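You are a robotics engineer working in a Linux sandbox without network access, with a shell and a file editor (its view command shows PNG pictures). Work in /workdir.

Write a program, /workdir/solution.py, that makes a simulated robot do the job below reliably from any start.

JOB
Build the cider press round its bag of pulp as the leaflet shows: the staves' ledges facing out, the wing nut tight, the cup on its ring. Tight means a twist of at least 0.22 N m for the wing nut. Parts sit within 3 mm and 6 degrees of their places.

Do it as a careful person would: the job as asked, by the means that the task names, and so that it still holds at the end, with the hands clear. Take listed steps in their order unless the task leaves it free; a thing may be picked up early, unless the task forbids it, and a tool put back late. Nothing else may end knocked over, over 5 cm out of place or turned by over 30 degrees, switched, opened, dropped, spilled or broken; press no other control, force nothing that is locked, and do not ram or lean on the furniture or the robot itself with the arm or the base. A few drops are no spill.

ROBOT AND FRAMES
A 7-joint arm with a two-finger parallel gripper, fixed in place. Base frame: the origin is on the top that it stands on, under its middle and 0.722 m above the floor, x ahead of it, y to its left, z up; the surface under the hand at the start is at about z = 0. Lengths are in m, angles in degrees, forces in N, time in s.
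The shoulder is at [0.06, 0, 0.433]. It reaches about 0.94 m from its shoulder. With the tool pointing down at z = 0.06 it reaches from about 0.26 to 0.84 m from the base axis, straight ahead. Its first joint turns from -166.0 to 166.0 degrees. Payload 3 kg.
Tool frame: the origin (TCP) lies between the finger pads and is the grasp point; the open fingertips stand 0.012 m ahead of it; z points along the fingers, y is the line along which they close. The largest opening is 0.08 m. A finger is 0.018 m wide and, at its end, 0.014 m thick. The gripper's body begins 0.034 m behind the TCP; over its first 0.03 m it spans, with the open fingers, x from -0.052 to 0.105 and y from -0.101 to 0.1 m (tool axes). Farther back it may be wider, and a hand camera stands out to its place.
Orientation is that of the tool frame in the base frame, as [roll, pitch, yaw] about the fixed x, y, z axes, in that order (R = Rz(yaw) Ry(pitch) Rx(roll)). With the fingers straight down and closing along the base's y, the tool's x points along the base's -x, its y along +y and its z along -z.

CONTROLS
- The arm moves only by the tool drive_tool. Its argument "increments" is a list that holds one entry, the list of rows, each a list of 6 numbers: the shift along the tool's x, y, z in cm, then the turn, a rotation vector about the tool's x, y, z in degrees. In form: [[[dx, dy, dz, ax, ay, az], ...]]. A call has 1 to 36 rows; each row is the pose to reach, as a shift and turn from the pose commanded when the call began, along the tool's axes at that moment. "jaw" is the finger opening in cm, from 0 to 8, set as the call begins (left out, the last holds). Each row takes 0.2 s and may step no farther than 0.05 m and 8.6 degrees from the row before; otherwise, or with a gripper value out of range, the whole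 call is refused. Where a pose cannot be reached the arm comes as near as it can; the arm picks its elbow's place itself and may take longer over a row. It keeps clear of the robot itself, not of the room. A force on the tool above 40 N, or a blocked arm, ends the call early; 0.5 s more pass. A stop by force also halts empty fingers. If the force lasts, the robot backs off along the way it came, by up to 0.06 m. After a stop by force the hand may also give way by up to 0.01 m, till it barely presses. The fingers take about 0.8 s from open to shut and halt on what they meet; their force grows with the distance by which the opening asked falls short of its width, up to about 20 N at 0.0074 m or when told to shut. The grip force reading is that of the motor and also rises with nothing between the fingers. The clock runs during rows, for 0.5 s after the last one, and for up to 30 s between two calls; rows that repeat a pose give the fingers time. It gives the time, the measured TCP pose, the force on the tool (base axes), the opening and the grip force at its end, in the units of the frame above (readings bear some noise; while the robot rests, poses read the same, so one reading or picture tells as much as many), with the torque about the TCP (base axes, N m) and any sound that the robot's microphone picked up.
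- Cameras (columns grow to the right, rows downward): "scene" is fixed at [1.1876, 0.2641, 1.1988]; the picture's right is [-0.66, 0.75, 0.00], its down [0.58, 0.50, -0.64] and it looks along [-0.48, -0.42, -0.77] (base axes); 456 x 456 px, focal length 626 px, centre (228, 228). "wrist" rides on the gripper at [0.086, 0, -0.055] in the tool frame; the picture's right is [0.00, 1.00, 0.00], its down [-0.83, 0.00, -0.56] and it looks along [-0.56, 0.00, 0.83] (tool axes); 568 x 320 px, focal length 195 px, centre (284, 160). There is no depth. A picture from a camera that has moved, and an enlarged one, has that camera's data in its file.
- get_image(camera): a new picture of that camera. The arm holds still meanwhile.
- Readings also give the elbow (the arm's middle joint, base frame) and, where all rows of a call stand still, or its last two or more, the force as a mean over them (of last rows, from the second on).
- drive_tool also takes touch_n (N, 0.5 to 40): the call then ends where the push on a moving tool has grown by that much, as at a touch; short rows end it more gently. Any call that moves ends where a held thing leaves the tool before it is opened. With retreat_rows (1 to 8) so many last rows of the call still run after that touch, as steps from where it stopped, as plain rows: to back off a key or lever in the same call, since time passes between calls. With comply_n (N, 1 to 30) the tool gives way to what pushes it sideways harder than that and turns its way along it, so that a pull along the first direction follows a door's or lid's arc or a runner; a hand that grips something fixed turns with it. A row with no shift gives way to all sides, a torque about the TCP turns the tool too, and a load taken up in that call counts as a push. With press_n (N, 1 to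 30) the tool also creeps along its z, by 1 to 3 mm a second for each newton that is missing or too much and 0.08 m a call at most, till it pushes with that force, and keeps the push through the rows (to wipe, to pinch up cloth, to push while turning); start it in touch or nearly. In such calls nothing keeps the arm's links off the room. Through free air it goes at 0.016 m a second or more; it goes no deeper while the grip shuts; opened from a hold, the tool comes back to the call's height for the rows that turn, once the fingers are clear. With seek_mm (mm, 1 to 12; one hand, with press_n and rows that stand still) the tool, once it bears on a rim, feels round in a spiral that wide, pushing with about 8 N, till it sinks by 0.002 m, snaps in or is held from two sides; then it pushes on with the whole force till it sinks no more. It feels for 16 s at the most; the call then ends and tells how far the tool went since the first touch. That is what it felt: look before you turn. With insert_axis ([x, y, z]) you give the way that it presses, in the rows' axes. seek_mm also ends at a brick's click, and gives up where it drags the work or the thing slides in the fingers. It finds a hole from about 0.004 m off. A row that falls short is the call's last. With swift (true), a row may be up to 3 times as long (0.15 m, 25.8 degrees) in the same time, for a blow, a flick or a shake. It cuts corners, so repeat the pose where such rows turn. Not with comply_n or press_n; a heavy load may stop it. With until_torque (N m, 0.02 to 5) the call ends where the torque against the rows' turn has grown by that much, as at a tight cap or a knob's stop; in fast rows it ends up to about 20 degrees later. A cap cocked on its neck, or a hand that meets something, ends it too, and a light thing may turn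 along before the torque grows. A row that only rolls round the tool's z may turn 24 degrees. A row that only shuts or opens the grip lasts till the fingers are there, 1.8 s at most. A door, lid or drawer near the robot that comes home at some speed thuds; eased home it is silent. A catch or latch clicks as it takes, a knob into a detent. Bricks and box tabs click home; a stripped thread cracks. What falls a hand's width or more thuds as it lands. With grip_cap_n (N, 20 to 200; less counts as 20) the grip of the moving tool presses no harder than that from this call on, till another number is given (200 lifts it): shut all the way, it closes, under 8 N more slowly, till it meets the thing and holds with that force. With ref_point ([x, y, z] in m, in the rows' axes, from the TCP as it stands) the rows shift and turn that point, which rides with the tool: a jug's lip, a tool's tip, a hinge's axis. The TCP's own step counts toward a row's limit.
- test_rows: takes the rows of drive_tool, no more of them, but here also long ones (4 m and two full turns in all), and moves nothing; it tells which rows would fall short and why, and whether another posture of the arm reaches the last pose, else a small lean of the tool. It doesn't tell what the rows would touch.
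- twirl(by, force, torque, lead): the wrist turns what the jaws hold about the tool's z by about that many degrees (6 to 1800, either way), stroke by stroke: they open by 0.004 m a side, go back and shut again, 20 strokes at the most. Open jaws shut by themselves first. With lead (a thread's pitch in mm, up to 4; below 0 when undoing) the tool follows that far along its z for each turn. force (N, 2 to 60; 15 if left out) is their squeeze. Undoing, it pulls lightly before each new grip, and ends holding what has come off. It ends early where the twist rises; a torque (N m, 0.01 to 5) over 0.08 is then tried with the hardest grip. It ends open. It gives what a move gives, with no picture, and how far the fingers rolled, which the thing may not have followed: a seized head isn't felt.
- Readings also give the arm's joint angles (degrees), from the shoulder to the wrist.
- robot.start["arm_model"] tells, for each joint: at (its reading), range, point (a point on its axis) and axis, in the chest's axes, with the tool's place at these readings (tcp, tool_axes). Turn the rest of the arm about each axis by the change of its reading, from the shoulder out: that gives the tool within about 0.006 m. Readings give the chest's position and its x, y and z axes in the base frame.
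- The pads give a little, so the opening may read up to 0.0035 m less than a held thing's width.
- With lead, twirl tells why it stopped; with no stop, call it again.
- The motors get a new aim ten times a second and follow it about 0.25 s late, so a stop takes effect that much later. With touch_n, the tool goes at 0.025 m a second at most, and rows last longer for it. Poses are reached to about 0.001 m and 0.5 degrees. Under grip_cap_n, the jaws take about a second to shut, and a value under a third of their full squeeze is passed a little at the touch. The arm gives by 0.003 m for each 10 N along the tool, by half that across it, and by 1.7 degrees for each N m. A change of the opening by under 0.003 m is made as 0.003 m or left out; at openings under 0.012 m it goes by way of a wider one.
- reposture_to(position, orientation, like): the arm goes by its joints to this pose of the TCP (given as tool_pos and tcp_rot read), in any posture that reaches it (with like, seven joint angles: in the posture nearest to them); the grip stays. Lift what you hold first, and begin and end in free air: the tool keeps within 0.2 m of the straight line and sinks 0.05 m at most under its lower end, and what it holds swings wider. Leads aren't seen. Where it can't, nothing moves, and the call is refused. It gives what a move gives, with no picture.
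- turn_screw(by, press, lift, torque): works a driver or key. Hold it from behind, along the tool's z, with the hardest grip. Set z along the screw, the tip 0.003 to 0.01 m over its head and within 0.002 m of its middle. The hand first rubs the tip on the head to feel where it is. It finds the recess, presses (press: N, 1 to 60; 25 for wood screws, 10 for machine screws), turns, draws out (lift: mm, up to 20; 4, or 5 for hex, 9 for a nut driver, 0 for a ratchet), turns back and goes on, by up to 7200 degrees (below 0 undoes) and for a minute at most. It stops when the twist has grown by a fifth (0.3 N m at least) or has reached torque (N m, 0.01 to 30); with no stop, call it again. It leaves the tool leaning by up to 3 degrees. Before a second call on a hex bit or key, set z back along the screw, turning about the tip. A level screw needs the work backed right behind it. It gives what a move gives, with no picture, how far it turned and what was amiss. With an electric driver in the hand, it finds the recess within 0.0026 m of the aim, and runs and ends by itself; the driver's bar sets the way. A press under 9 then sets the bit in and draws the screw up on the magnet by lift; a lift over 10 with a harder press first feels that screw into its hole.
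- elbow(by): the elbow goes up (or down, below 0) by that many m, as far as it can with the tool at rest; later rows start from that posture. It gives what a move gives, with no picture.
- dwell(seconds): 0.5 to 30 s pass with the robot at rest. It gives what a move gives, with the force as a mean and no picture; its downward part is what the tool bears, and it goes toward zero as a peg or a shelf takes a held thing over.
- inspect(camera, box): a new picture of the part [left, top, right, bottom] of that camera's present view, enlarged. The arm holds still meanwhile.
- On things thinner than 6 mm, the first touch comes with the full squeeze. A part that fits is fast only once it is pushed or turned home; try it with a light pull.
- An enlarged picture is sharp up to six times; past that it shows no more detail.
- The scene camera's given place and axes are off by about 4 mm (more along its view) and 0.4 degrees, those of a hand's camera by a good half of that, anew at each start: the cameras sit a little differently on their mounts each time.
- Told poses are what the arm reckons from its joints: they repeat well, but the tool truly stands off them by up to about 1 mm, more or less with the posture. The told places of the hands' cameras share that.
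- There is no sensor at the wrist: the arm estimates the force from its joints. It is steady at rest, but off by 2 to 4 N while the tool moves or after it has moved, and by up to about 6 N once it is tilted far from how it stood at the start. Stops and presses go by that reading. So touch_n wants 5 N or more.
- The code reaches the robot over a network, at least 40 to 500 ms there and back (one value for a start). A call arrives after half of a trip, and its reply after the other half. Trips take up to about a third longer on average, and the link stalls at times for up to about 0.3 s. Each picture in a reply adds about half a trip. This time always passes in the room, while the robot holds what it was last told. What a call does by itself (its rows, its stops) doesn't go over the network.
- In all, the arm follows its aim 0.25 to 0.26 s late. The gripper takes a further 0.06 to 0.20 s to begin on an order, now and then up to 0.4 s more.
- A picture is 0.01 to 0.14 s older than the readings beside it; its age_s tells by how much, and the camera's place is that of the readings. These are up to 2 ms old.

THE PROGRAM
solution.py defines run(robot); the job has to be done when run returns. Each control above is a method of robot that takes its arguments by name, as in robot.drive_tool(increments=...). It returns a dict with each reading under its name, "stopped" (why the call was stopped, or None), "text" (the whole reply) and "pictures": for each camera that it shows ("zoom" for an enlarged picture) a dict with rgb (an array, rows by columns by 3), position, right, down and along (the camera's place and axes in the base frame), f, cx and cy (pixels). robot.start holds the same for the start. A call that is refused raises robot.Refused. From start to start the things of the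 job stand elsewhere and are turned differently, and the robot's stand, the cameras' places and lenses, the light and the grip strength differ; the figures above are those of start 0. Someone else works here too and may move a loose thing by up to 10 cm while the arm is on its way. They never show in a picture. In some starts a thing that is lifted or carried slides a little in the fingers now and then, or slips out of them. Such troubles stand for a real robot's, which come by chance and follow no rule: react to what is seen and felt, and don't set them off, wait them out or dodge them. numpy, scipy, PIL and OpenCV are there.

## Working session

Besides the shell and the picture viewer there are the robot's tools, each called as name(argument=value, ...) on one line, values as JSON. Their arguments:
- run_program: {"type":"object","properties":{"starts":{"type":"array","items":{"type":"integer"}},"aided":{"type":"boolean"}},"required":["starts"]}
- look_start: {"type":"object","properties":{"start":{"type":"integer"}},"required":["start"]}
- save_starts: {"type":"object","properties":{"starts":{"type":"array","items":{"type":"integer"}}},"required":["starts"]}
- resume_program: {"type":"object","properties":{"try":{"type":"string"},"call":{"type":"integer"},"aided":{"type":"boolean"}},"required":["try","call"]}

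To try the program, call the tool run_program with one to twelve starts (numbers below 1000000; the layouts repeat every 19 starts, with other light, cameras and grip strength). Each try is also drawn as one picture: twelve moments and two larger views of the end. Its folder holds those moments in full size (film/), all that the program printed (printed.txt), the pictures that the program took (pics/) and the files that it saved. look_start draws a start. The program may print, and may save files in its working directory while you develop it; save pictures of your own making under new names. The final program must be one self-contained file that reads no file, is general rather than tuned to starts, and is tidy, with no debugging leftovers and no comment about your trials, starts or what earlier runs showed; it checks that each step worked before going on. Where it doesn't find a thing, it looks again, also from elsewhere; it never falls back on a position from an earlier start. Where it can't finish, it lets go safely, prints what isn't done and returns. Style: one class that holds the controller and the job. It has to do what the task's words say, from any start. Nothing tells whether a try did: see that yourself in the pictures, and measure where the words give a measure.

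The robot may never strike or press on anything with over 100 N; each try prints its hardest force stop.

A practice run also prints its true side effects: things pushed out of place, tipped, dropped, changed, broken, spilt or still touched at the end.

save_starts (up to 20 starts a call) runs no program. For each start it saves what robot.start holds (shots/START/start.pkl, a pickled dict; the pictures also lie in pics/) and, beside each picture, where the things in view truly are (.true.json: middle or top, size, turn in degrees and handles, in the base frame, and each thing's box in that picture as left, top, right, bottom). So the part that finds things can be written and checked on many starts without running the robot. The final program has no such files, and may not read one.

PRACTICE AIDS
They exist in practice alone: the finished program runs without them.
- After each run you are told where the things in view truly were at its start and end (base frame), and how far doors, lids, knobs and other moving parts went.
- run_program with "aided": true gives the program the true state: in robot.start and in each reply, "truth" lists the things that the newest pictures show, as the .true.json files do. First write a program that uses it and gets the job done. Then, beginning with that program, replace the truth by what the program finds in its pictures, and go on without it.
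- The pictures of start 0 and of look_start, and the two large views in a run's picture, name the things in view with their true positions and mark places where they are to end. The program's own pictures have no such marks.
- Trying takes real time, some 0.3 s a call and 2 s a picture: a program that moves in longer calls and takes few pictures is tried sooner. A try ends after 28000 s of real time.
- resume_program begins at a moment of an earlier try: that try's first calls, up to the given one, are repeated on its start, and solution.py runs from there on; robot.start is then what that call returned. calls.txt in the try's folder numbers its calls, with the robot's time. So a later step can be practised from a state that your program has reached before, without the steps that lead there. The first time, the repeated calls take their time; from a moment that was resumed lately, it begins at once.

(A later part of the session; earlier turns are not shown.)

```bash
cd /workdir; cat dev/t_state.py; cat tools/plan_all.sh; cat dev/t_plan.py 2>/dev/null | head -60; cat tools/res.sh; cat dev/resume.py; cat dev/resume.txt; cat tools/finals.py
```

```text
"""helpers: job from a state pickle; why a part can't be picked"""
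import sys; sys.path.insert(0,'/workdir/dev')
from devlib import *
from collections import Counter
G=load(*ALL); globals().update(G)
np.set_printoptions(suppress=True,precision=2,linewidth=150,legacy='1.25')
def getjob(run,n):
    d=pickle.load(open(glob.glob('/workdir/runs/%s*'%run)[0]+'/state%02d.pk'%n,'rb'))
    job=CiderPress(Record(start=pickle.load(open('/workdir/shots/0/start.pkl','rb'))))
    job.things=[make_thing(n,p) for n,p,s in d['things']]
    for t,(n,p,s) in zip(job.things,d['things']): t.seat=LEAFLET[s[0]] if s else None
    job.mat,job.stand=job.things[1],next(t for t in job.things if t.name=='stand'); return job
def why(c,th):
    cl=c.clutter(th); C=Counter(); L=[]
    for g in grips_for(th.name):
        tool=th.pose@g.pose
        if tool[2,2]>-.45 or not clears_part(th.name,g): continue
        J=c.postures(tool); r=c.hand_room(tool,min(.08,g.width+.007),cl,70)
        ok=c.served(th.name,site(th.pose),g,cl) is not None
        C[(len(J)>0,r>.0025*c.caution,ok)]+=1; L.append((r,angle(tool[:3,2],-Z),g.width,g.pose[:3,3]*1000,len(J),ok))
    print(th.name,show(th.pose),'ik,hand,served:',dict(C))
    for l in sorted(L,key=lambda l:-l[0])[:4]: print('   hand %.1f tilt %.0f w %.0f'%(l[0]*1e3,l[1],l[2]*1e3),*l[3:])
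if __name__=='__main__':
    job=getjob(sys.argv[1],int(sys.argv[2])); seat=LEAFLET[int(sys.argv[3])]
    for th in job.candidates(seat.name,None):
        for job.caution in (1,.3): why(job,th)
def jobview(run,pattern):
    """job as it was at the first logged view after that log line; returns job, part"""
    R=glob.glob('/workdir/runs/%s*'%run)[0]; L=open(R+'/log.txt').read(); n=int(L[L.index(pattern):].split('[view ')[1].split(']')[0])
    d=pickle.load(open('%s/v%03d.pk'%(R,n),'rb'))
    job=CiderPress(Record(start=pickle.load(open('/workdir/shots/0/start.pkl','rb'))))
    part=make_thing(*d['things'][0]); job.things=[make_thing(*t) for t in d['others']]+[part]
    job.mat,job.stand=job.things[1],next(t for t in job.things if t.name=='stand'); return job,part
def sketch(job,part,S=1500,half=.17):
    c=middle_of(part); n=int(2*half*S); im=np.full((n,n,3),255,np.uint8)
    def px(p): return np.c_[(half-(p[:,1]-c[1]))*S,(half-(p[:,0]-c[0]))*S].astype(np.int32)
    cv2.polylines(im,[px(carry(job.mat.pose,np.array([[-.469,-.259,0],[.469,-.259,0],[.469,.259,0],[-.469,.259,0]])))],True,(0,160,0),1)
    for t in job.things:
        P=carry(t.pose,t.shape.skin); P=P[P[:,2]<.29]; P=P[np.argsort(P[:,2])]
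        for p,q in zip(P,px(P)):
            if 0<=q.min() and q.max()<n: cv2.circle(im,tuple(q.tolist()),2,(0,0,255) if t is part else (int(min(255,p[2]*2500)),int(200-min(200,p[2]*1500)),0),-1)
    cv2.line(im,(n//2,n//2),tuple(px(np.array([[.06,0]]))[0].tolist()),(150,150,150)); return cv2.copyMakeBorder(im,1,1,1,1,0)
#!/bin/bash
cd /workdir; export OMP_NUM_THREADS=1 OPENBLAS_NUM_THREADS=1
printf '%s\n' ${@:-$(seq 0 18)} | timeout 570 xargs -P2 -n1 python3 dev/t_plan.py 2>&1 | grep -E "^[0-9]|Error" | sort -n | uniq | cut -c1-220
import sys; sys.path.insert(0,'/workdir/dev')
from devlib import *
G=load(*ALL); globals().update(G)
V='-v' in sys.argv
def tilt(T): return angle(T[:3,2],-Z)
def go(c,J):
    t=time.time(); r=c.route(c.joints,J,c.clutter()); t=time.time()-t
    L=r and np.abs(np.diff([c.joints,*r],axis=0)).max(1).sum()
    if V: print('   route',r and (len(r),round(L),round(np.abs(J-c.joints).max())),'%.1fs'%t)
    c.joints=J; return '[NONE]' if r is None else '' if t<1.5 else '[r%.0fs,%d]'%(t,len(r))
def dry(s,shake=None):
    st=pickle.load(open(f'shots/{s}/start.pkl','rb')); c=CiderPress(Record(start=st))
    F=[make_thing(*x) for x in pickle.load(open('data/found%d.pk'%s,'rb'))]
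    c.things+=F; c.mat=F[-1]; c.stand=F[0]; t0=time.time(); out=[]
    if shake: shake(c)
    c.joints=c.raised(c.joints,.1)
    for n,seat in enumerate(LEAFLET):
        txt=''; th=m=None
        for k in range(7):
            t1=time.time(); cand=sorted((t for t in c.loose() if t.name==seat.name),key=lambda t:(t is not th,-np.linalg.norm(t.pose[:2,3])))
            try: m=c.plan(cand,seat,m)
            except Impasse: th=cand[0]; txt+='FAIL%s'%th.pose[:3,3].round(2); break
            th=m.thing
            if c.caution<1: txt+='!%.1f'%c.caution
            if not m.goal:
                txt+='P'+go(c,m.joints[0]); c.joints=m.joints[0]; th.pose=m.end
                if V: print(seat.name,'PUSH',len(m.tools),'tilt %.0f'%(tilt(m.tools[0])),m.joints[1].round(),'%.1fs'%(time.time()-t1))
                continue
            d='%.0f/%.0f c%.1f+%.1f+%.1f r%.0f/%.1f'%(tilt(th.pose@m.grip.pose),tilt(m.goal.pose@m.grip.pose),m.grip.cost,m.pick.cost,m.drop.cost,m.pick.room*1e3,m.drop.room*1e3)
            if V: print(seat.name,'seat' if m.goal.seat else 'STAGE',d,'tcp',(m.grip.pose[:3,3]*1e3).round(),'open',m.pick.opening,m.drop.opening,m.pick.joints[1].round(),m.drop.joints[1].round(),'%.1fs'%(time.time()-t1))
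            txt+=go(c,m.pick.joints[0]); c.joints=m.pick.joints[-1]; c.held=th; c.hold=inverse(m.grip.pose); txt+=go(c,m.drop.joints[-1]); c.held=None; c.joints=m.drop.joints[0]
            th.pose=m.goal.pose; txt+=('>' if not m.goal.seat else '.')+('(%.0f)'%m.pick.cost if m.pick.cost>5 else '')+('{%.0f}'%m.drop.cost if m.drop.cost>7 else '')
            if m.goal.seat: break
        th.pose=c.stand.pose@seat.pose@shift(*c.random.normal(0,.0004,2)); th.seat=seat; out.append(seat.name[:2]+txt)
    print(s,'%.0fs'%(time.time()-t0),*out,flush=True)
if __name__=='__main__':
    for s in [int(a) for a in sys.argv[1:] if a!='-v']: dry(s)
#!/bin/bash
# res.sh run state : prepares a resume from that state, prints the call number
cd /workdir; R=$(ls -d runs/$1*|head -1); echo /workdir/$R/state$(printf %02d $2).pk > dev/resume.txt
python3 dev/build.py resume $3
T=$(grep "## state $2 " $R/log.txt | awk '{print $5}'); echo $R time $T; grep -F " $T" $R/calls.txt | cut -c1-100 | tail -2


def _load(job):
    d=pickle.load(open(open('/workdir/dev/resume.txt').readline().strip(),'rb'))
    job.mount=d['mount']; job.things=[]
    for name,at,seat in d['things']:
        t=make_thing(name,at); t.seat=LEAFLET[seat[0]] if seat else None; job.things.append(t)
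    job.mat=next(t for t in job.things if t.name=='mat'); job.stand=next(t for t in job.things if t.name=='stand'); job.footing=d.get('footing',job.stand.pose)
    if d['held']: job.held=job.things[d['held'][0]]; job.hold=job.known_hold=d['hold']; job.grip=d['grip']
    exec(''.join(open('/workdir/dev/resume.txt').readlines()[1:]),globals(),dict(job=job))
CiderPress.take_stock=_load
def _at(job,name,near,p,e):
    t=min((t for t in job.loose() if t.name==name),key=lambda t:np.linalg.norm(t.pose[:2,3]-np.array(near)*MM)); t.pose=pose(np.array(p)*MM,Rotation.from_euler('xyz',e,degrees=True).as_matrix())
def _only(job,*ks):
    job.build=None
    for k in ks: job.fill(LEAFLET[k])
    raise Impasse('test over')
_init=CiderPress.__init__
def _init2(job,robot):
    robot.start.update(pickle.load(open(open('/workdir/dev/resume.txt').readline().strip(),'rb'))['start']); _init(job,robot)
CiderPress.__init__=_init2
/workdir/runs/017_start14/state15.pk
import re,glob,sys,numpy as np,collections
np.set_printoptions(suppress=True,precision=1,linewidth=200)
D=collections.defaultdict(list)
for f in sorted(sum([glob.glob('/workdir/runs/%s*/log.txt'%r) for r in sys.argv[1:]],[])):
    for l in open(f):
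        m=re.match(r'  final (.*?) (\[.*)',l)
        if m:
            v=np.array(list(map(float,re.findall(r'-?\d+\.?\d*(?:e-?\d+)?',m[2])))); n=m[1]; p=v[:3].copy()
            if n in('stave','half plate','block'):
                a=np.radians(np.round(v[5]/45)*45) if n!='block' else (0 if v[1]>0 else np.pi)
                p[:2]=np.cos(a)*v[0]+np.sin(a)*v[1],-np.sin(a)*v[0]+np.cos(a)*v[1]
            D[n].append([*p,v[6]*1e3,v[7],v[8],int(f.split('start')[1].split('/')[0])])
for n,a in D.items():
    a=np.array(a); print('%-10s'%n,len(a),'mean',a[:,:3].mean(0),'min',a[:,:3].min(0),'max',a[:,:3].max(0),'off p50/max',np.percentile(a[:,3],[50,100]),'@%d'%a[a[:,3].argmax(),6],'deg',np.percentile(a[:,4],[50,100]),'sup min %.2f'%a[:,5].min())
```

```bash
cd /workdir; export OMP_NUM_THREADS=1 OPENBLAS_NUM_THREADS=1
cat > dev/t_sq.py <<'E'
import sys; sys.path.insert(0,'/workdir/dev')
from devlib import *
G=load(*ALL); globals().update(G)
for s in range(19):
    st=pickle.load(open(f'shots/{s}/start.pkl','rb')); c=CiderPress(Record(start=st))
    F=[make_thing(*x) for x in pickle.load(open('data/found%d.pk'%s,'rb'))]
    c.things+=F; c.mat=F[-1]; c.stand=F[0]
    for seat in LEAFLET[:13]:
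        th=c.candidates(seat.name,None)[0]; th.pose=c.stand.pose@seat.ways[0][-1]; th.seat=seat
    blocks=[t for t in c.things if t.name=='block']
    clutter, opening, c.caution = c.clutter(*blocks), 0.076, 0.6
    out=[]
    for yaw in (0,180):
      for lean in range(140,221,10):
        t=c.stand.pose @ shift(z=0.196) @ turn(Z, yaw) @ turn(Y, lean)
        r=c.hand_room(t,opening,clutter,70); rows=c.reach(clutter,t@shift(z=-.06),t)
        r2=c.hand_room(t,0.056,clutter,70)
        out.append('%s%.0f'%('' if rows is not None else 'x',min(r,r2)*1e3))
    print(s,np.linalg.norm(c.stand.pose[:2,3]-[.06,0]).round(2),*out)
E
python3 dev/t_sq.py
```

```text
0 0.47 8 8 7 7 7 7 7 8 8 8 8 7 7 7 7 7 8 8
1 0.36 8 8 7 7 7 7 7 8 8 8 8 7 7 7 7 7 8 8
2 0.39 8 8 7 7 7 7 7 8 8 8 8 7 x7 7 7 7 8 8
3 0.39 8 8 7 7 7 7 7 8 8 x8 8 7 7 7 7 7 8 8
4 0.44 8 8 7 7 7 7 7 8 8 8 8 7 7 7 7 7 8 8
5 0.47 8 8 7 7 7 7 7 8 8 8 8 7 7 7 7 7 8 8
6 0.48 8 8 7 7 7 7 7 8 8 8 8 7 7 7 7 7 8 8
7 0.34 8 8 7 7 7 7 x7 8 x8 x8 8 x7 x7 7 7 7 8 8
8 0.44 8 8 7 7 7 7 7 8 8 8 8 7 7 7 7 7 8 8
9 0.33 8 8 7 7 7 7 7 8 8 8 8 7 7 7 7 7 8 8
10 0.43 8 8 7 7 7 7 7 8 8 8 8 7 7 7 7 7 8 8
11 0.48 8 8 7 7 7 7 7 8 8 8 8 7 7 7 7 7 8 8
12 0.38 8 8 7 7 7 7 7 8 8 8 8 7 7 7 7 7 8 8
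13 0.38 x8 8 7 7 7 7 7 8 8 8 8 7 7 7 7 7 8 x8
14 0.49 8 8 7 7 7 7 7 8 8 8 8 7 7 7 7 7 8 8
15 0.45 8 8 7 7 7 7 7 8 8 8 8 7 7 7 7 7 8 8
16 0.44 8 8 7 7 7 7 7 8 8 8 8 7 7 7 7 7 8 8
17 0.44 8 8 7 7 7 7 7 8 8 8 8 7 7 7 7 7 8 8
18 0.42 8 8 7 7 7 7 7 8 8 8 8 7 7 7 7 7 8 8
```

```bash
cd /workdir; export OMP_NUM_THREADS=1 OPENBLAS_NUM_THREADS=1
python3 - <<'E'
import sys; sys.path.insert(0,'/workdir/dev'); from ed import *
sub('p8_job','''            except Mishap as mishap:
                print(f"Setback: {mishap}.")

    def inspect_press''','''            except (Mishap, Impasse, self.robot.Refused) as mishap:
                print(f"Setback: {mishap}.")

    def inspect_press''')
E
tools/res.sh 023_start61 9; cat dev/dbg.py | head -70
```

```text
2246 lines
runs/023_start61 time 515.4
372 515.4 s drive_tool
import pickle, os, time, warnings
warnings.filterwarnings('ignore',message='Gimbal')
np.set_printoptions(suppress=True, linewidth=200, legacy='1.25')
def _r(x):
    if isinstance(x,(np.ndarray,float,np.floating)): return np.round(x,4 if np.abs(x).max(initial=0)<0.1 else 2)
    if isinstance(x,(list,tuple)): return [_r(y) for y in x]
    return x
import builtins,sys
_live=os.path.basename(os.getcwd())[:3].isdigit()
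_out=open('log.txt','w') if _live else sys.stdout
def print(*a,**k):
    if _live and 'file' not in k: builtins.print(*a,file=_out,flush=True)
    builtins.print(*a,**k)
def log(*a):
    builtins.print(*[str(_r(x)).replace('the force on the tool changed by as much as was asked; the commanded pose now lies on the row\'s line, as far along as the tool got','TOUCH') for x in a],file=_out,flush=True)
def show(T):
    return '%s%s'%((T[:3,3]*1000).round(1),Rotation.from_matrix(T[:3,:3]).as_euler('xyz',degrees=True).round(1))
_n=[0]
def log_view(tag,view,things,others):
    if not os.path.basename(os.getcwd())[:3].isdigit(): return
    _n[0]+=1; log('   [view %d]'%_n[0])
    cv2.imwrite('v%03d.png'%_n[0],view.image[...,::-1].astype(np.uint8))
    pickle.dump(dict(tag=tag,view={k:v for k,v in vars(view).items() if k not in('image','blockers')},things=[(t.name,t.pose) for t in things],
        others=[(t.name,t.pose) for t in others if not any(t is x for x in things)],blockers=[b.shape.high[1] for b in view.blockers]),open('v%03d.pk'%_n[0],'wb'))
_k=[0]
def log_state(job):
    _k[0]+=1
    log('## state',_k[0],'time',job.reply['time'],'cpu %.0f'%time.process_time())
    pickle.dump(dict(mount=job.mount,footing=job.footing,things=[(t.name,t.pose,[i for i,s in enumerate(LEAFLET) if s is t.seat]) for t in job.things],time=job.reply['time'],
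        held=[i for i,t in enumerate(job.things) if t is job.held],hold=job.hold,grip=job.grip,start=dict(arm_model=job.robot.start['arm_model'],pictures=job.robot.start['pictures'])),open('state%02d.pk'%_k[0],'wb'))
def log_swing(job,joints):
    d=np.abs(job.joints-joints).max()
    if d>3: log('   swing off',d,job.joints.round(),joints.round(),job.stopped)
def log_views(tag,views,things,others):
    for v in views[:4]: log_view(tag,v,things,others)
def log_likeness(fits,views):
    if len(views)<3 and views[0].f>400: log('    likeness',[round(t.support,2) for t in fits])
def log_stop(job):
    if job.stopped and 'changed by as much' not in job.stopped and 'torque grew' not in job.stopped: log('  STOP',job.reply['time'],job.stopped,job.width,job.force)
def log_move(job,m,seat):
    if not m.goal: log('== %.0f'%job.reply['time'],seat.name,'DRAG',show(m.thing.pose),'to',show(m.tools[-1]),m.opening,m.joints[1].round(),job.caution)
    else: log('== %.0f'%job.reply['time'],seat.name,'seat' if m.goal.seat else 'stage',show(m.thing.pose),'grip',show(m.grip.pose),m.pick.joints[1].round(),m.drop.joints[1].round(),job.caution,'cpu %.0f'%time.process_time())
def log_truth(job,tag=''):
    if 'truth' not in job.robot.start: return
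    T=job.robot.get_image(camera='scene')['truth']+job.robot.get_image(camera='wrist')['truth']
    log('  truth',tag,sorted({(t['name'][-7:],*np.round(1000*np.array(t['centre'])).astype(int).tolist(),t.get('yaw')) for t in T if not tag or tag in t['name']},key=str))

def log_trace(e):
    import traceback
    if type(e) not in (InterruptedError,LookupError): print('TRACE',traceback.format_exc())
```

resume_program(try="023_start61", call=372)

```text
start 61: the program ran to its end; ended at 1358 s after 525 calls; force stops 1, the hardest at 40 N; side effects: none; picture: runs/027_start61/film.png
truly, at the start (base frame, m): press stand middle [0.472, 0.158, 0.12], turned 104.0 degrees; stave middle [0.732, 0.325, 0.062], turned -96.0 degrees; stave middle [0.73, 0.502, 0.062], turned -27.0 degrees; stave middle [0.642, 0.244, 0.062], turned -120.0 degrees; stave middle [0.664, 0.07, 0.062], turned 81.0 degrees; stave middle [0.572, 0.484, 0.007], turned 19.0 degrees; stave middle [0.769, 0.376, 0.062], turned 121.0 degrees; stave middle [0.691, 0.491, 0.062], turned -21.0 degrees; stave middle [0.677, 0.336, 0.062], turned -130.0 degrees; hoop middle [0.815, 0.196, 0.017], turned 172.0 degrees; half plate middle [0.324, 0.028, 0.023], turned -134.0 degrees; half plate middle [0.267, -0.03, 0.023], turned -134.0 degrees; packing block middle [0.376, -0.236, 0.019], turned 42.0 degrees; packing block middle [0.47, -0.108, 0.019], turned -128.0 degrees; iron disc middle [0.171, -0.192, 0.015], turned 50.0 degrees; enamel cup middle [0.264, -0.123, 0.027], turned -134.0 degrees
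truly, at the end (base frame, m): press stand middle [0.474, 0.156, 0.12], turned 104.0 degrees; stave middle [0.496, 0.071, 0.128], turned 14.0 degrees; stave middle [0.466, 0.188, 0.128], turned -166.0 degrees; stave middle [0.429, 0.16, 0.128], turned -120.0 degrees; stave middle [0.45, 0.078, 0.128], turned -30.0 degrees; stave middle [0.512, 0.181, 0.128], turned 150.0 degrees; stave middle [0.533, 0.099, 0.128], turned 60.0 degrees; stave middle [0.423, 0.114, 0.128], turned -76.0 degrees; stave middle [0.54, 0.145, 0.128], turned 105.0 degrees; hoop middle [0.481, 0.131, 0.166], turned -75.0 degrees; half plate middle [0.474, 0.158, 0.169], turned 105.0 degrees; half plate middle [0.49, 0.1, 0.169], turned -76.0 degrees; packing block middle [0.499, 0.134, 0.193], turned 104.0 degrees; packing block middle [0.464, 0.124, 0.193], turned 105.0 degrees; iron disc middle [0.481, 0.13, 0.209], turned 97.0 degrees; enamel cup middle [0.452, 0.243, 0.045], turned -83.0 degrees
The press is built and its wing nut is tight.
```

```bash
cd /workdir; R=runs/027_start61; cat $R/printed.txt | head; grep -v "\[view" $R/log.txt | grep -E "==|STOP|Setback|squeez|in seat|ring|final|TRACE" | cut -c1-200
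```

```text
The press is built and its wing nut is tight.
== 515 half plate seat [343.5  48.    9. ][   0.     0.  -134.4] grip [ 26.  -20.   31.5][-180.   20.  -90.] [ 81.  51. -32. 149. 157.  12. -54.] [  11.   20.    8.  130.   -1.   50. -174.] 1.0 cpu 3
== 558 half plate seat [397.1 366.4   0. ][ 0.   0.  90.5] grip [ 26.  -20.   31.5][180. -20.  90.] [ 38.  48.   7. 112.  14.  36.  30.] [ 11.  20.   8. 130.  -1.  50.   6.] 1.0 cpu 5
  in seat [  0.6  -0.6 146.3][-0.5 -0.5 -0.1] [0.88, 0.88] 64.22
== 592 half plate stage [286.2  -9.8   9. ][   0.     0.  -134.3] grip [26.  0. 27.][-180.   10. -180.] [ 19.  42.  -7. 146. 153.  -1.  -6.] [ 49.  45.   3. 133.   3.  -8. -12.] 1.0 cpu 10
== 636 half plate seat [352.3 369.5   0. ][ 0.   0.  60.1] grip [ 26. -20.  33.][180. -20.  90.] [ 31.  45.  15. 124.  25.  20.  48.] [  10.   16.   -6.  138. -141.   -8.  -48.] 1.0 cpu 12
  in seat [  0.1  -0.2 146.7][  0.1  -0.2 179.4] [0.85, 0.85] 62.67
== 676 block DRAG [ 469.1 -109.5    9. ][ 0.   0.  51.6] to [469.1 -79.5  41. ][-180.     0.   117.6] 0.05 [-20.  38.  -0. 142. -23.  -0.  42.] 1.0
  STOP 697.8 stopped in row 5: the force on the tool passed its limit at 40 N (the readings are from after the stop); the commanded pose is now the measured one 0.0499 [-0.3  0.9 -0.1]
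== 700 block DRAG [ 470.1 -100.7    9. ][ 0.   0.  44.2] to [482.7 -68.4  42.4][180.  -10.  110.2] 0.05 [-25.  37.   9. 140.  -2.  12.  30.] 1.0
== 721 block seat [484.  -74.3   9. ][-0.   0.  21.9] grip [-34.   0.  18.][180. -20.   0.] [ -77.   60.   38.  134. -132.   17. -126.] [108.  37. -71. 148.  32.  32. -96.] 1.0 cpu 27
  in seat [ -0.   20.7 173.7][ -0.   -0.4 179. ] [0.77, 0.77] 33.96
== 773 block DRAG [ 375.4 -237.1    9. ][   0.     0.  -138.2] to [ 340.9 -264.7   42.4][-180.    10.   131.8] 0.05 [ -17.   42.   -7.  130.  128.    1. -102.] 1.0
== 798 block seat [ 337.5 -259.6    9. ][   0.     0.  -138.4] grip [34.  0. 21.][-180.  -30. -180.] [-92.  45.  33. 143.  42.   8.  30.] [-23.  16.  28. 140.  38.  38.  48.] 1.0 cpu 33
  in seat [  0.5 -20.3 173.3][   0.1    0.1 -179.8] [0.77, 0.75] 33.55
  squeezed 0.0562 [-0.1 -0.3  0.1] 0.0
  in seat [ -0.7  18.3 173.5][-0.5  0.4  0.2] [0.78, 0.78] 43.3
  in seat [ -0.3 -17.6 173.9][ -0.1  -0.5 179.8] [0.81, 0.51] 44.2
== 859 disc seat [ 170.6 -193.3    9. ][ 0.   0.  44.6] grip [ 0.  0. 15.][-180.   10. -160.] [ -88.   44.    7.  144. -147.   -1.    0.] [-69.  35.  75. 146. -46.  35. -60.] 1.0 cpu 36
  in seat [ -0.2   0.  194.9][ -0.   -0.1 -20.3] [0.85, 0.86] 40.41
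== 908 wing nut seat [ 318.5 -201.7    9. ][ 0.   0.  45.4] grip [ 0.  0. 20.][180.   0.   0.] [-36.  43.   6. 131. 145.  -7. -42.] [110. -22. -97. 147. -39.  37.  30.] 1.0 cpu 38
  in seat [  0.9   0.4 215.5][-0.2 -0.5 -6.2] [0.81, 0.39] 77.53
  in seat [  0.2   0.2 214.9][-0.2  0.2 -6.3] [0.83, 0.4, 0.31, 0.26] 78.32
  in seat [  0.1   0.  213.6][  0.3  -0.4 173.7] [0.81, 0.49, 0.46, 0.44] 70.59
  in seat [ -0.    0.1 212.7][-0.3  0.4 -6. ] [0.83, 0.49, 0.42, 0.41] 70.93
  in seat [  0.    0.1 211.9][  0.4  -0.5 174.3] [0.81, 0.49, 0.46, 0.43] 69.48
  in seat [ -0.   -0.  211.1][-0.3  0.4 -5.5] [0.82, 0.47, 0.46, 0.41] 69.52
  in seat [  0.    0.1 210.3][  0.4  -0.4 174.8] [0.82, 0.47, 0.42, 0.43] 69.51
  in seat [ -0.    0.  209.3][-0.5  0.4 -5.1] [0.82, 0.5, 0.43, 0.4] 70.08
  in seat [  0.1   0.1 208.4][  0.5  -0.4 174.9] [0.83, 0.48, 0.46, 0.39] 69.59
  in seat [  0.    0.1 207.8][-0.6  0.4 -4.7] [0.83, 0.46, 0.45, 0.4] 69.54
  in seat [  0.  -0. 207.][  0.6  -0.4 175.4] [0.81, 0.45, 0.45, 0.4] 69.98
  in seat [  0.   0. 206.][-0.5  0.5 -4.5] [0.82, 0.49, 0.46, 0.38] 66.98
== 1284 cup seat [ 263.2 -122.7    9. ][ 0.   0.  48.3] grip [ 0.  0. 26.][180.  30.  20.] [ 37.  57. -23. 141. 150.  -6. -18.] [  18.   43.   18.  119.  -41.   52. -186.] 1.0 cpu 47
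  ring [ 0.01 -0.42 -0.13] 0.87 38.95
  in seat [116.7  -0.2  18.5][-0.1  0.3 -4.3] [0.84, 0.85] 63.52
  final hoop [ -0.1  -0.1 148.8][   1.    -0.6 -179.7] [0.0002, 1.24] 0.66 354.12
  final half plate [ -0.9  -0.4 145.9][  0.4   0.4 179.9] [0.0008, 0.56] 0.74 90.19
  final half plate [  1.   -0.5 146. ][ 0.3 -0.6  0.5] [0.0006, 0.84] 0.71 94.85
  final wing nut [  1.4   0.4 205.2][  -0.1    0.1 -157.1] [0.0009, 0.0933] 0.64 207.08
  final cup [116.9  -0.7  16.6][ 0.3  0.7 -4. ] [0.0016, 0.74] 0.83 151.86
  final disc [  1.   -0.1 193.3][  0.6   0.2 -20.4] [0.0012, 0.65] 0.74 80.3
  final block [ -0.2 -18.6 173.1][  0.4   0.1 179.8] [0.0007, 0.48] 0.8 88.75
  final block [ -0.8  18.  173.3][-0.1  0.5  0.2] [0.0007, 0.52] 0.73 97.85
  final stave [-0.  61.2 66. ][-0.1 -0.2 90.9] [0.0005, 0.94] 0.74 83.9
  final stave [-42.7  43.9  66.3][ -0.   -0.2 134.7] [0.001, 0.34] 0.76 76.15
  final stave [ -0.2 -61.3  65.5][ -0.5  -0.3 -89.5] [0.0004, 0.79] 0.67 81.29
  final stave [42.9 43.7 65.8][ 0.2 -0.1 44.1] [0.0006, 0.94] 0.73 100.35
  final stave [-61.6   1.   66.1][   0.1   -0.8 -179.8] [0.0012, 0.84] 0.78 62.29
  final stave [ 42.9 -43.4  65.6][ -0.2  -0.1 -45.3] [0.0003, 0.35] 0.66 94.84
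  final stave [-42.9 -42.7  65.7][  -0.7   -0.4 -134.7] [0.0007, 0.86] 0.71 83.22
  final stave [60.9 -0.2 65.8][-0.3  0.1 -0.2] [0.0004, 0.39] 0.64 96.85
```

View /workdir/runs/027_start61/film.png

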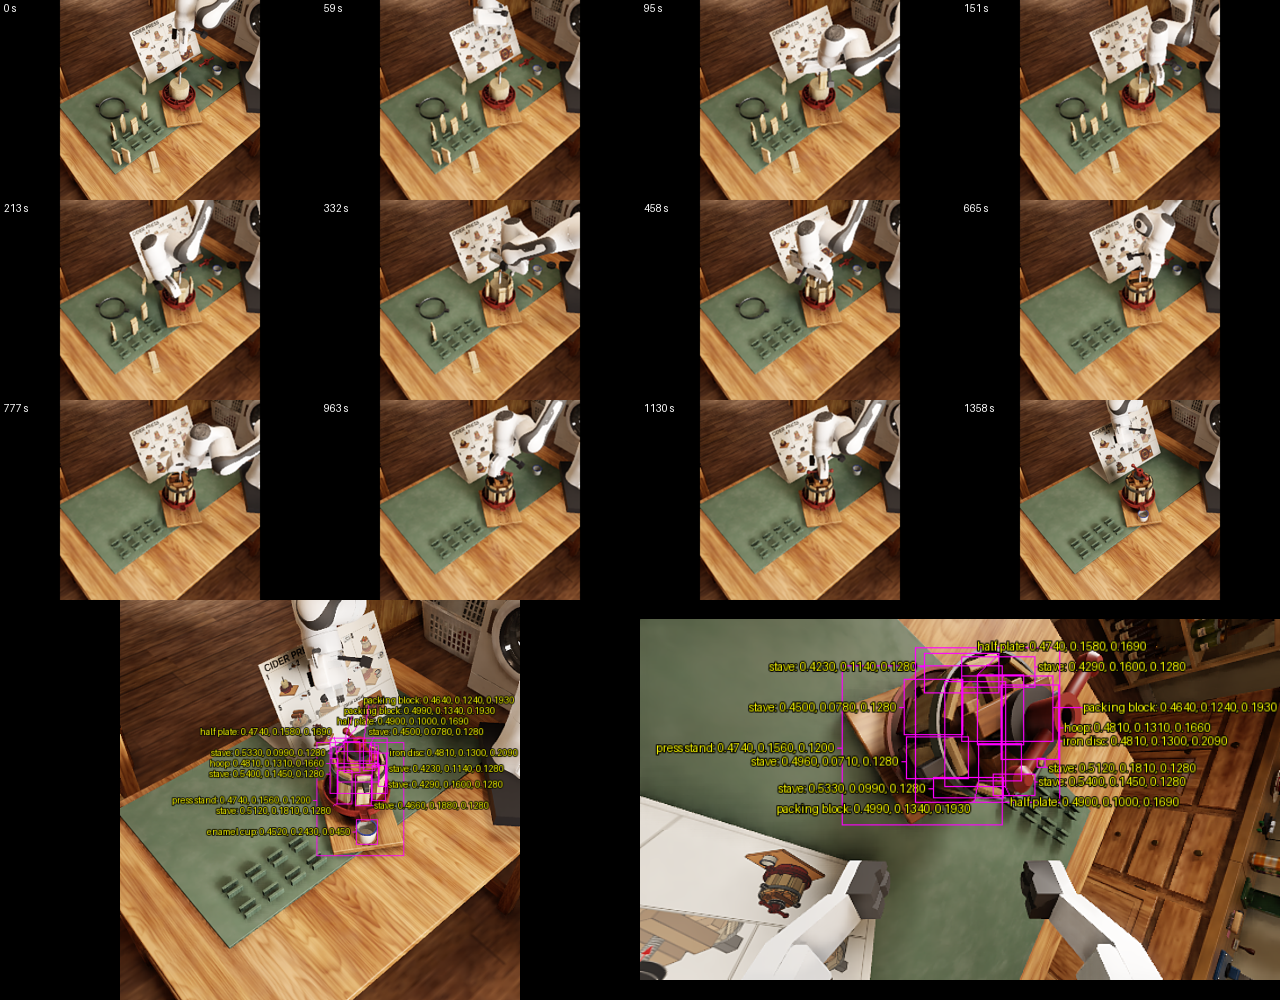

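```bash
cd /workdir; ls runs/027_start61 | grep -v -E "^v[0-9]|state"; ls runs/027_start61/film | head -20; ls tools; grep -n -B6 -A8 "STOP" runs/027_start61/log.txt | cut -c1-220; grep -n -B3 -A3 " 697.8" runs/027_start61/calls.txt | cut -c1-200
```

```text
calls.txt
film
film.png
log.txt
pics
printed.txt
solution.py
00_0s.png
01_59s.png
02_95s.png
03_151s.png
04_213s.png
05_332s.png
06_458s.png
07_665s.png
08_777s.png
09_963s.png
10_1130s.png
11_1358s.png
drift.py
finals.py
mont.py
odd.sh
plan_all.sh
res.sh
slips.py
tail.sh
vafter.sh
112-   swing off 13.13 [ 19.  -2. -34. 149.  -2.  32.  25.] [  6.  -1. -21. 149.  -1.  32.  24.] None
113-  confirm block [ 468.9 -108.9    9. ][ 0.   0.  51.8] moved [0.0006, 0.15] support 0.86 36.99
114-   [view 29]
115-  confirm block [ 468.8 -108.9    9. ][ 0.   0.  51.6] moved [0.0001, 0.16] support 0.9 74.21
116-   [view 30]
117-  feel stopped in row 13: TOUCH short [-0.53  1.22  4.9 ] force [-0.3  2.  -1.7]
118:  STOP 697.8 stopped in row 5: the force on the tool passed its limit at 40 N (the readings are from after the stop); the commanded pose is now the measured one 0.0499 [-0.3  0.9 -0.1]
119-  dragged stopped in row 5: the force on the tool passed its limit at 40 N (the readings are from after the stop); the commanded pose is now the measured one [-0.3  0.9 -0.1]
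120-  confirm block [ 470.1 -100.7    9. ][ 0.   0.  44.2] moved [0.0007, 0.63] support 0.86 37.03
121-   [view 31]
122-== 700 block DRAG [ 470.1 -100.7    9. ][ 0.   0.  44.2] to [482.7 -68.4  42.4][180.  -10.  110.2] 0.05 [-25.  37.   9. 140.  -2.  12.  30.] 1.0
123-  confirm block [ 470.2 -100.7    9. ][ 0.   0.  44.2] moved [0.0001, 0.0167] support 0.85 37.51
124-   [view 32]
125-  confirm block [ 470.2 -100.8    9. ][ 0.   0.  44.1] moved [0.0001, 0.0911] support 0.88 73.6
126-   [view 33]
489-489 692.0 s inspect
490-490 693.0 s drive_tool
491-491 696.3 s drive_tool
492:492 697.8 s drive_tool
493-493 699.6 s drive_tool
494-494 699.7 s inspect
495-495 707.9 s drive_tool
```

```bash
cd /workdir; grep -h -A1 -E "DRAG|dragged" runs/02[0-3]*/log.txt | grep -E "DRAG|dragged" | cut -c1-170 | head -50; cat > tools/chk.py <<'E'
"""reads 'truly, at the end' lines on stdin, prints errors in the stand's frame (mm)"""
import sys,re,numpy as np
np.set_printoptions(suppress=True,precision=1,linewidth=200)
for l in sys.stdin:
    T=[(m[0].strip(),1000*np.array(eval(m[1])),float(m[2])) for m in re.findall(r'([a-z ]+?) (?:middle )?(\[.*?\]),? (?:turned )?(-?[\d.]+)',l)]
    if not T: continue
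    st=next(t for t in T if 'stand' in t[0]); S=np.array([t[1] for t in T if t[0].endswith('stave')])
    a=np.radians(st[2]); o=st[1][:2]-27.5*np.array([np.cos(a),np.sin(a)])
    if len(S)==8 and np.linalg.norm(S[:,:2].mean(0)-o)<2:
        b=np.arctan2(*(S[:,:2]-S[:,:2].mean(0)).T[::-1]); a+=np.mean((b-a+np.pi/8)%(np.pi/4)-np.pi/8); o=(o+S[:,:2].mean(0))/2
    R=np.array([[np.cos(a),np.sin(a)],[-np.sin(a),np.cos(a)]]); out={}
    for n,p,y in T:
        q=R@(p[:2]-o); y=y-np.degrees(a); k=n.split()[-1]
        if k=='stave':
            b=np.round(np.degrees(np.arctan2(q[1],q[0]))/45)*45; e=np.linalg.norm(q-60.7*np.array([np.cos(np.radians(b)),np.sin(np.radians(b))])); d=(y-b+180)%360-180
        elif k=='plate': e=np.hypot(abs(q[0])-29.3,q[1]); d=(y+90)%180-90
        elif k=='block': e=np.hypot(abs(q[1])-18,q[0]); d=(y+90)%180-90
        elif k=='cup': e=np.hypot(q[0]-117,q[1]); d=0
        elif k=='hoop': e=np.hypot(*q); d=(y+90)%180-90
        elif k in('disc','nut'): e=np.hypot(*q); d=0
        else: continue
        out.setdefault(k,[]).append((e,abs(d),p[2]-st[1][2]+111))
    print(l[:4],*['%s(%d) %.1f/%.0f z%.0f-%.0f'%(k,len(v),*np.max(v,0)[:2],np.min(v,0)[2],np.max(v,0)[2]) for k,v in out.items()],sep=' | ')
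E
echo "61: press stand middle [0.474, 0.156, 0.12], turned 104.0 degrees; stave middle [0.496, 0.071, 0.128], turned 14.0 degrees; stave middle [0.466, 0.188, 0.128], turned -166.0 degrees; stave middle [0.429, 0.16, 0.128], turned -120.0 degrees; stave middle [0.45, 0.078, 0.128], turned -30.0 degrees; stave middle [0.512, 0.181, 0.128], turned 150.0 degrees; stave middle [0.533, 0.099, 0.128], turned 60.0 degrees; stave middle [0.423, 0.114, 0.128], turned -76.0 degrees; stave middle [0.54, 0.145, 0.128], turned 105.0 degrees; hoop middle [0.481, 0.131, 0.166], turned -75.0 degrees; half plate middle [0.474, 0.158, 0.169], turned 105.0 degrees; half plate middle [0.49, 0.1, 0.169], turned -76.0 degrees; packing block middle [0.499, 0.134, 0.193], turned 104.0 degrees; packing block middle [0.464, 0.124, 0.193], turned 105.0 degrees; iron disc middle [0.481, 0.13, 0.209], turned 97.0 degrees; enamel cup middle [0.452, 0.243, 0.045], turned -83.0 degrees" | python3 tools/chk.py
```

```text
== 1257 half plate DRAG [ 87.3 561.6  28. ][180.    0.    6.5] to [108. 573.  40.][ 180.     0.  -173.5] 0.05 [ 79.  47.   4. 116.  -9.  18.  84.] 1.0
  dragged None [ 0.8 -3.2  9.7]
  dragged None [ 0.2 -1.7 -0.8]
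  dragged None [-2.5 -2.3  6.5]
== 1501 block DRAG [323.1  96.7   9. ][   0.     0.  -173.5] to [338.1  96.7  41. ][-180.     0.   -95.5] 0.05 [   0.   37.    5.  145. -128.    4.   36.] 1.0
  dragged None [-3.9 -1.7  9.6]
  dragged None [ 1.  -2.3 -0.2]
  dragged None [ 0.8 -2.   0.3]
  dragged None [ 0.7 -2.2 -1.4]
== 1867 wing nut DRAG [191.7 -72.3  24. ][-90.   -0.  -64.8] to [ 313.5 -114.6   61.5][170.   17.5 -12.4] 0.08 [ -4.  41.  -6. 150. 146.  -9.  36.] 1.0
  dragged None [-21.9   0.6  23. ]
== 1956 wing nut DRAG [187.3 -74.6  24. ][-90.    0.  -67.7] to [ 240.  -198.    65.6][-165.2  -19.2  178.7] 0.08 [  14.   44.  -14.  151.  145.   -7. -144.] 1.0
  dragged stopped in row 14: the force on the tool passed its limit at 40 N (the readings are from after the stop); the commanded pose is now the measured one [ 0.8 -1.6 
  dragged None [ 0.8 -2.2 -0.4]
== 2036 wing nut DRAG [ 157.6 -108.5   24. ][90.   0.  92.2] to [302.7 -98.2  54.8][173.3 -39.8 147.8] 0.0 [-119.   58.   47.  156.  -72.   63.   42.] 1.0
  dragged stopped in row 23: the force on the tool passed its limit at 42 N (the readings are from after the stop); the commanded pose is now the measured one [ 0.2 -1.6 
== 2079 wing nut DRAG [ 187.8 -107.    35. ][-180.     0.   -76.8] to [ 255.7 -192.7   53.8][-174.6  -39.7  170.8] 0.08 [-62.  33.  17. 155. -60.  43.  24.] 1.0
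  dragged stopped in row 20: the force on the tool passed its limit at 41 N (the readings are from after the stop); the commanded pose is now the measured one [-1.  -2.1 
== 2172 wing nut DRAG [ 180.2 -115.8   35. ][180.    0.  101.3] to [ 280.8 -115.8   49.4][180. -20. 180.] 0.012 [ -17.   43.    0.  150.  140.   -9. -156.] 1.0
  dragged None [-5.3 -3.6 15.4]
  dragged None [ 2.  -1.1 -0.1]
  dragged None [-1.5 -1.8  2.2]
== 2301 wing nut DRAG [ 291.  -150.6   35. ][180.    0.   87.2] to [ 284.8 -197.5   48.4][-177.2   -5.2 -156.5] 0.0 [  -7.   38.   -9.  145.  130.    0. -168.] 1.0
  dragged None [-0.5  2.7 12. ]
  dragged None [ 0.6 -2.5 -0.6]
  dragged None [ 1.2 -1.   0. ]
  dragged stopped in row 13: TOUCH [ 0.6 -1.6  0.3]
  dragged None [ 2.8 -2.1  0.1]
== 2608 wing nut DRAG [ 148.3 -165.9   35. ][180.    0.  -55.9] to [ 253.4 -166.7   50. ][180. -40.  96.] 0.012 [-93.  41.  34. 157. -80.  57.  24.] 1.0
  dragged None [-3.2 -4.7 14.3]
  dragged None [-0.4 -1.2 -0.7]
  dragged None [-0.6 -1.1  0.2]
  dragged None [-0.2 -2.4  0.2]
  dragged None [ 2.7 -3.4  3.3]
== 3042 wing nut DRAG [ 123.4 -137.    35. ][180.    0.   75.7] to [ 227.3 -197.8   50. ][180. -40.  90.] 0.012 [-49.  34. -13. 161.  49.  34. -24.] 1.0
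  dragged None [-0.9 -0.2 15.3]
  dragged None [-0.6 -2.4 -1.1]
== 798 block DRAG [ 393.7 -157.5    9. ][ 0.   0.  47.1] to [ 395.4 -141.1   42.4][180.  -10.  149.1] 0.05 [-15.  35.  -3. 146.  36.  10. -12.] 1.0
  dragged None [-0.3 -2.4 10. ]
== 861 block DRAG [ 436.5 -157.4    9. ][ 0.   0.  49.2] to [ 436.5 -127.4   41. ][180.    0.  163.2] 0.05 [-16.  38.   1. 143.  37.  -1. -12.] 1.0
  dragged None [ 1.5 -4.5  7.9]
  dragged None [-0.7  0.5  1.6]
== 969 block DRAG [ 125.  -426.2    9. ][ 0.   0.  -2.8] to [ 140.  -400.2   41. ][180.    0.   63.2] 0.05 [-87.  38.   1. 141. -23.   1.  30.] 1.0
  dragged None [-2.6  0.7 10.2]
== 1002 block DRAG [ 131.6 -425.2    9. ][  0.    0.  153.2] to [ 140.3 -423.    42.4][180.   10.   51.2] 0.05 [-68.  40.  -6. 144.  14. -12.  30.] 1.0
  dragged None [-0.5 -2.2 10.3]
  dragged None [ 0.5  0.8 -0.2]
  dragged None [ 1.1  0.6 -0.8]
  dragged None [ 1.7  1.1 -1.1]
  dragged None [ 0.1 -1.9  0.5]
61:  | stave(8) 0.9/91 z119-119 | hoop(1) 1.6/1 z157-157 | plate(2) 2.1/1 z160-160 | block(2) 1.1/1 z184-184 | disc(1) 0.6/0 z200-200 | cup(1) 0.4/0 z36-36
```

```bash
cd /workdir; export OMP_NUM_THREADS=1 OPENBLAS_NUM_THREADS=1; sed -i 's/d=(y-b+180)%360-180/d=(y-b+90)%360-180/' tools/chk.py; grep -v "\[view" runs/023_start55/log.txt | grep -E "==|STOP|Setback|Stopped|search|close look|## state|TRACE" | tail -22 | cut -c1-230; python3 dev/t_state.py 023_start55 11 10; python3 - <<'E'
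import sys; sys.path.insert(0,'/workdir/dev')
from t_state import *
job=getjob('023_start55',11); th=job.candidates('half plate',None)[0]
cv2.imwrite('/workdir/pics/sk.png',sketch(job,th,1500,.25))
E
```

```text
== 418 stave stage [290.7 770.8   9. ][ 0.   0.  91.1] grip [-2.  0. 90.][180. -10.   0.] [  55.   77.   32.   54.  -36.   48. -186.] [ 93.  40.  -1. 116.   2.  35.   0.] 1.0 cpu 37
== 455 stave seat [ 44.8 550.4   0. ][  0.   0. -90.] grip [ 8.5  0.  72. ][180.  10.   0.] [ 93.  40.  -1. 129.   2.   1.   0.] [  59.   28.   -3.  126.    6.   36. -174.] 1.0 cpu 38
## state 6 time 495.4 cpu 38
== 495 stave stage [234.3 500.5   9. ][   0.     0.  -121.4] grip [-7.  0. 70.][-180.   30. -180.] [  70.   48.   -1.  100.    6.   62. -174.] [  94.   45.    3.  108.    2.   57. -174.] 1.0 cpu 41
== 529 stave seat [-15.6 488.5   0. ][  0.    0.  -88.6] grip [10.  0. 72.][180.  10.   0.] [102.  36.  -3. 140.  -4.  -6.  12.] [103.  26. -31. 140.  11.  23. 108.] 1.0 cpu 42
## state 7 time 575.9 cpu 43
== 576 stave stage [119.5 761.9   6.5][-171.4   90.     0. ] grip [-9.5  0.  70. ][-0. 80. -0.] [ 89.  84.  -0.  42.  13.  53. -90.] [ 96.  51.  -3. 119.  -5.   0.  18.] 1.0 cpu 47
== 615 stave stage [ 17.2 496.9   6.5][-81.6  90.    0. ] grip [-9.5  0.  70. ][180. -60.   0.] [  92.   60.   -0.   87.    6.   62. -174.] [66. 60. 15. 91. 29. 77. 30.] 1.0 cpu 51
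== 656 stave seat [ 25.4 530.4   0. ][   0.     0.  -150.4] grip [ 8.5  0.  78. ][180.   0.   0.] [ 94.  38.   1. 127.  -1.  15.  66.] [-21.  38.  65. 151. -75.  36.  66.] 1.0 cpu 54
## state 8 time 708.8 cpu 55
== 709 hoop seat [423.2 694.7   9. ][   0.     0.  -107.6] grip [83.  0. 14.][180.   0.   0.] [ 62.  65.  -1.  79.   2.  36. -12.] [  36.   25.   24.  133.  -22.   26. -192.] 1.0 cpu 56
## state 9 time 759.7 cpu 58
== 760 half plate seat [208.9 184.6   9. ][  0.    0.  -89.9] grip [26.  22.  34.5][180.  40.  90.] [ -62.   82.   52.  147.  -76.   70. -108.] [  38.   22.    6.  128.   27.   63. -156.] 1.0 cpu 61
Setback: a part was not where it had been.
  search half plate 4 [['[154.4 -16.1  71.7][166.2  75.9 -14. ]', 0.54], ['[168.2 106.7  21.8][  -1.1  -13.5 -179.7]', 0.5], ['[ 185.6 -121.3   31.9][  0.2  47.4 -90.1]', 0.3]]
  close look half plate 4 [['[168.2 106.7  21.8][  -1.1  -13.5 -179.7]', 0.5], ['[ 185.6 -121.3   31.9][  0.2  47.4 -90.1]', 0.3], ['[147.7   1.7  17.9][-178.8  -25.2  179.8]', 0.38], ['[145.7 -13.5  71.8][166.8  75.6 -12.2]', 0.3
  close look half plate 3 [['[ 185.6 -121.3   31.9][  0.2  47.4 -90.1]', 0.3], ['[147.7   1.7  17.9][-178.8  -25.2  179.8]', 0.38], ['[145.7 -13.5  71.8][166.8  75.6 -12.2]', 0.36], ['[144.4 120.1   0. ][   0.     0.  -179.9]', 0.
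  close look half plate 3 [['[147.7   1.7  17.9][-178.8  -25.2  179.8]', 0.38], ['[145.7 -13.5  71.8][166.8  75.6 -12.2]', 0.36], ['[144.4 120.1   0. ][   0.     0.  -179.9]', 0.65], ['[149.7 131.9  75.4][179.8  77.4 179.7]', 0.4]
== 866 half plate seat [209.  184.7   9. ][  0.   0. -90.] grip [26.  22.  34.5][-180.  -40.  -90.] [ 83.  46. -38. 148.  69.  60. -24.] [ 38.  22.   6. 128.  27.  63.  24.] 1.0 cpu 113
## state 10 time 925.2 cpu 114
Stopped: there is no way to bring a half plate to its place.
## state 11 time 925.2 cpu 122
half plate [144.4 120.1   0. ][   0.     0.  -179.9] ik,hand,served: {(True, False, False): 458, (False, False, False): 56}
   hand -0.9 tilt 60 w 14 [ 26. -20.  33.] 26 False
   hand -0.9 tilt 60 w 14 [26. 20. 33.] 48 False
   hand -0.9 tilt 60 w 14 [ 26. -22.  33.] 25 False
   hand -0.9 tilt 60 w 14 [26. 22. 33.] 48 False
half plate [144.4 120.1   0. ][   0.     0.  -179.9] ik,hand,served: {(True, False, False): 458, (False, False, False): 56}
   hand -0.9 tilt 60 w 14 [ 26. -20.  33.] 26 False
   hand -0.9 tilt 60 w 14 [26. 20. 33.] 48 False
   hand -0.9 tilt 60 w 14 [ 26. -22.  33.] 25 False
   hand -0.9 tilt 60 w 14 [26. 22. 33.] 48 False
```

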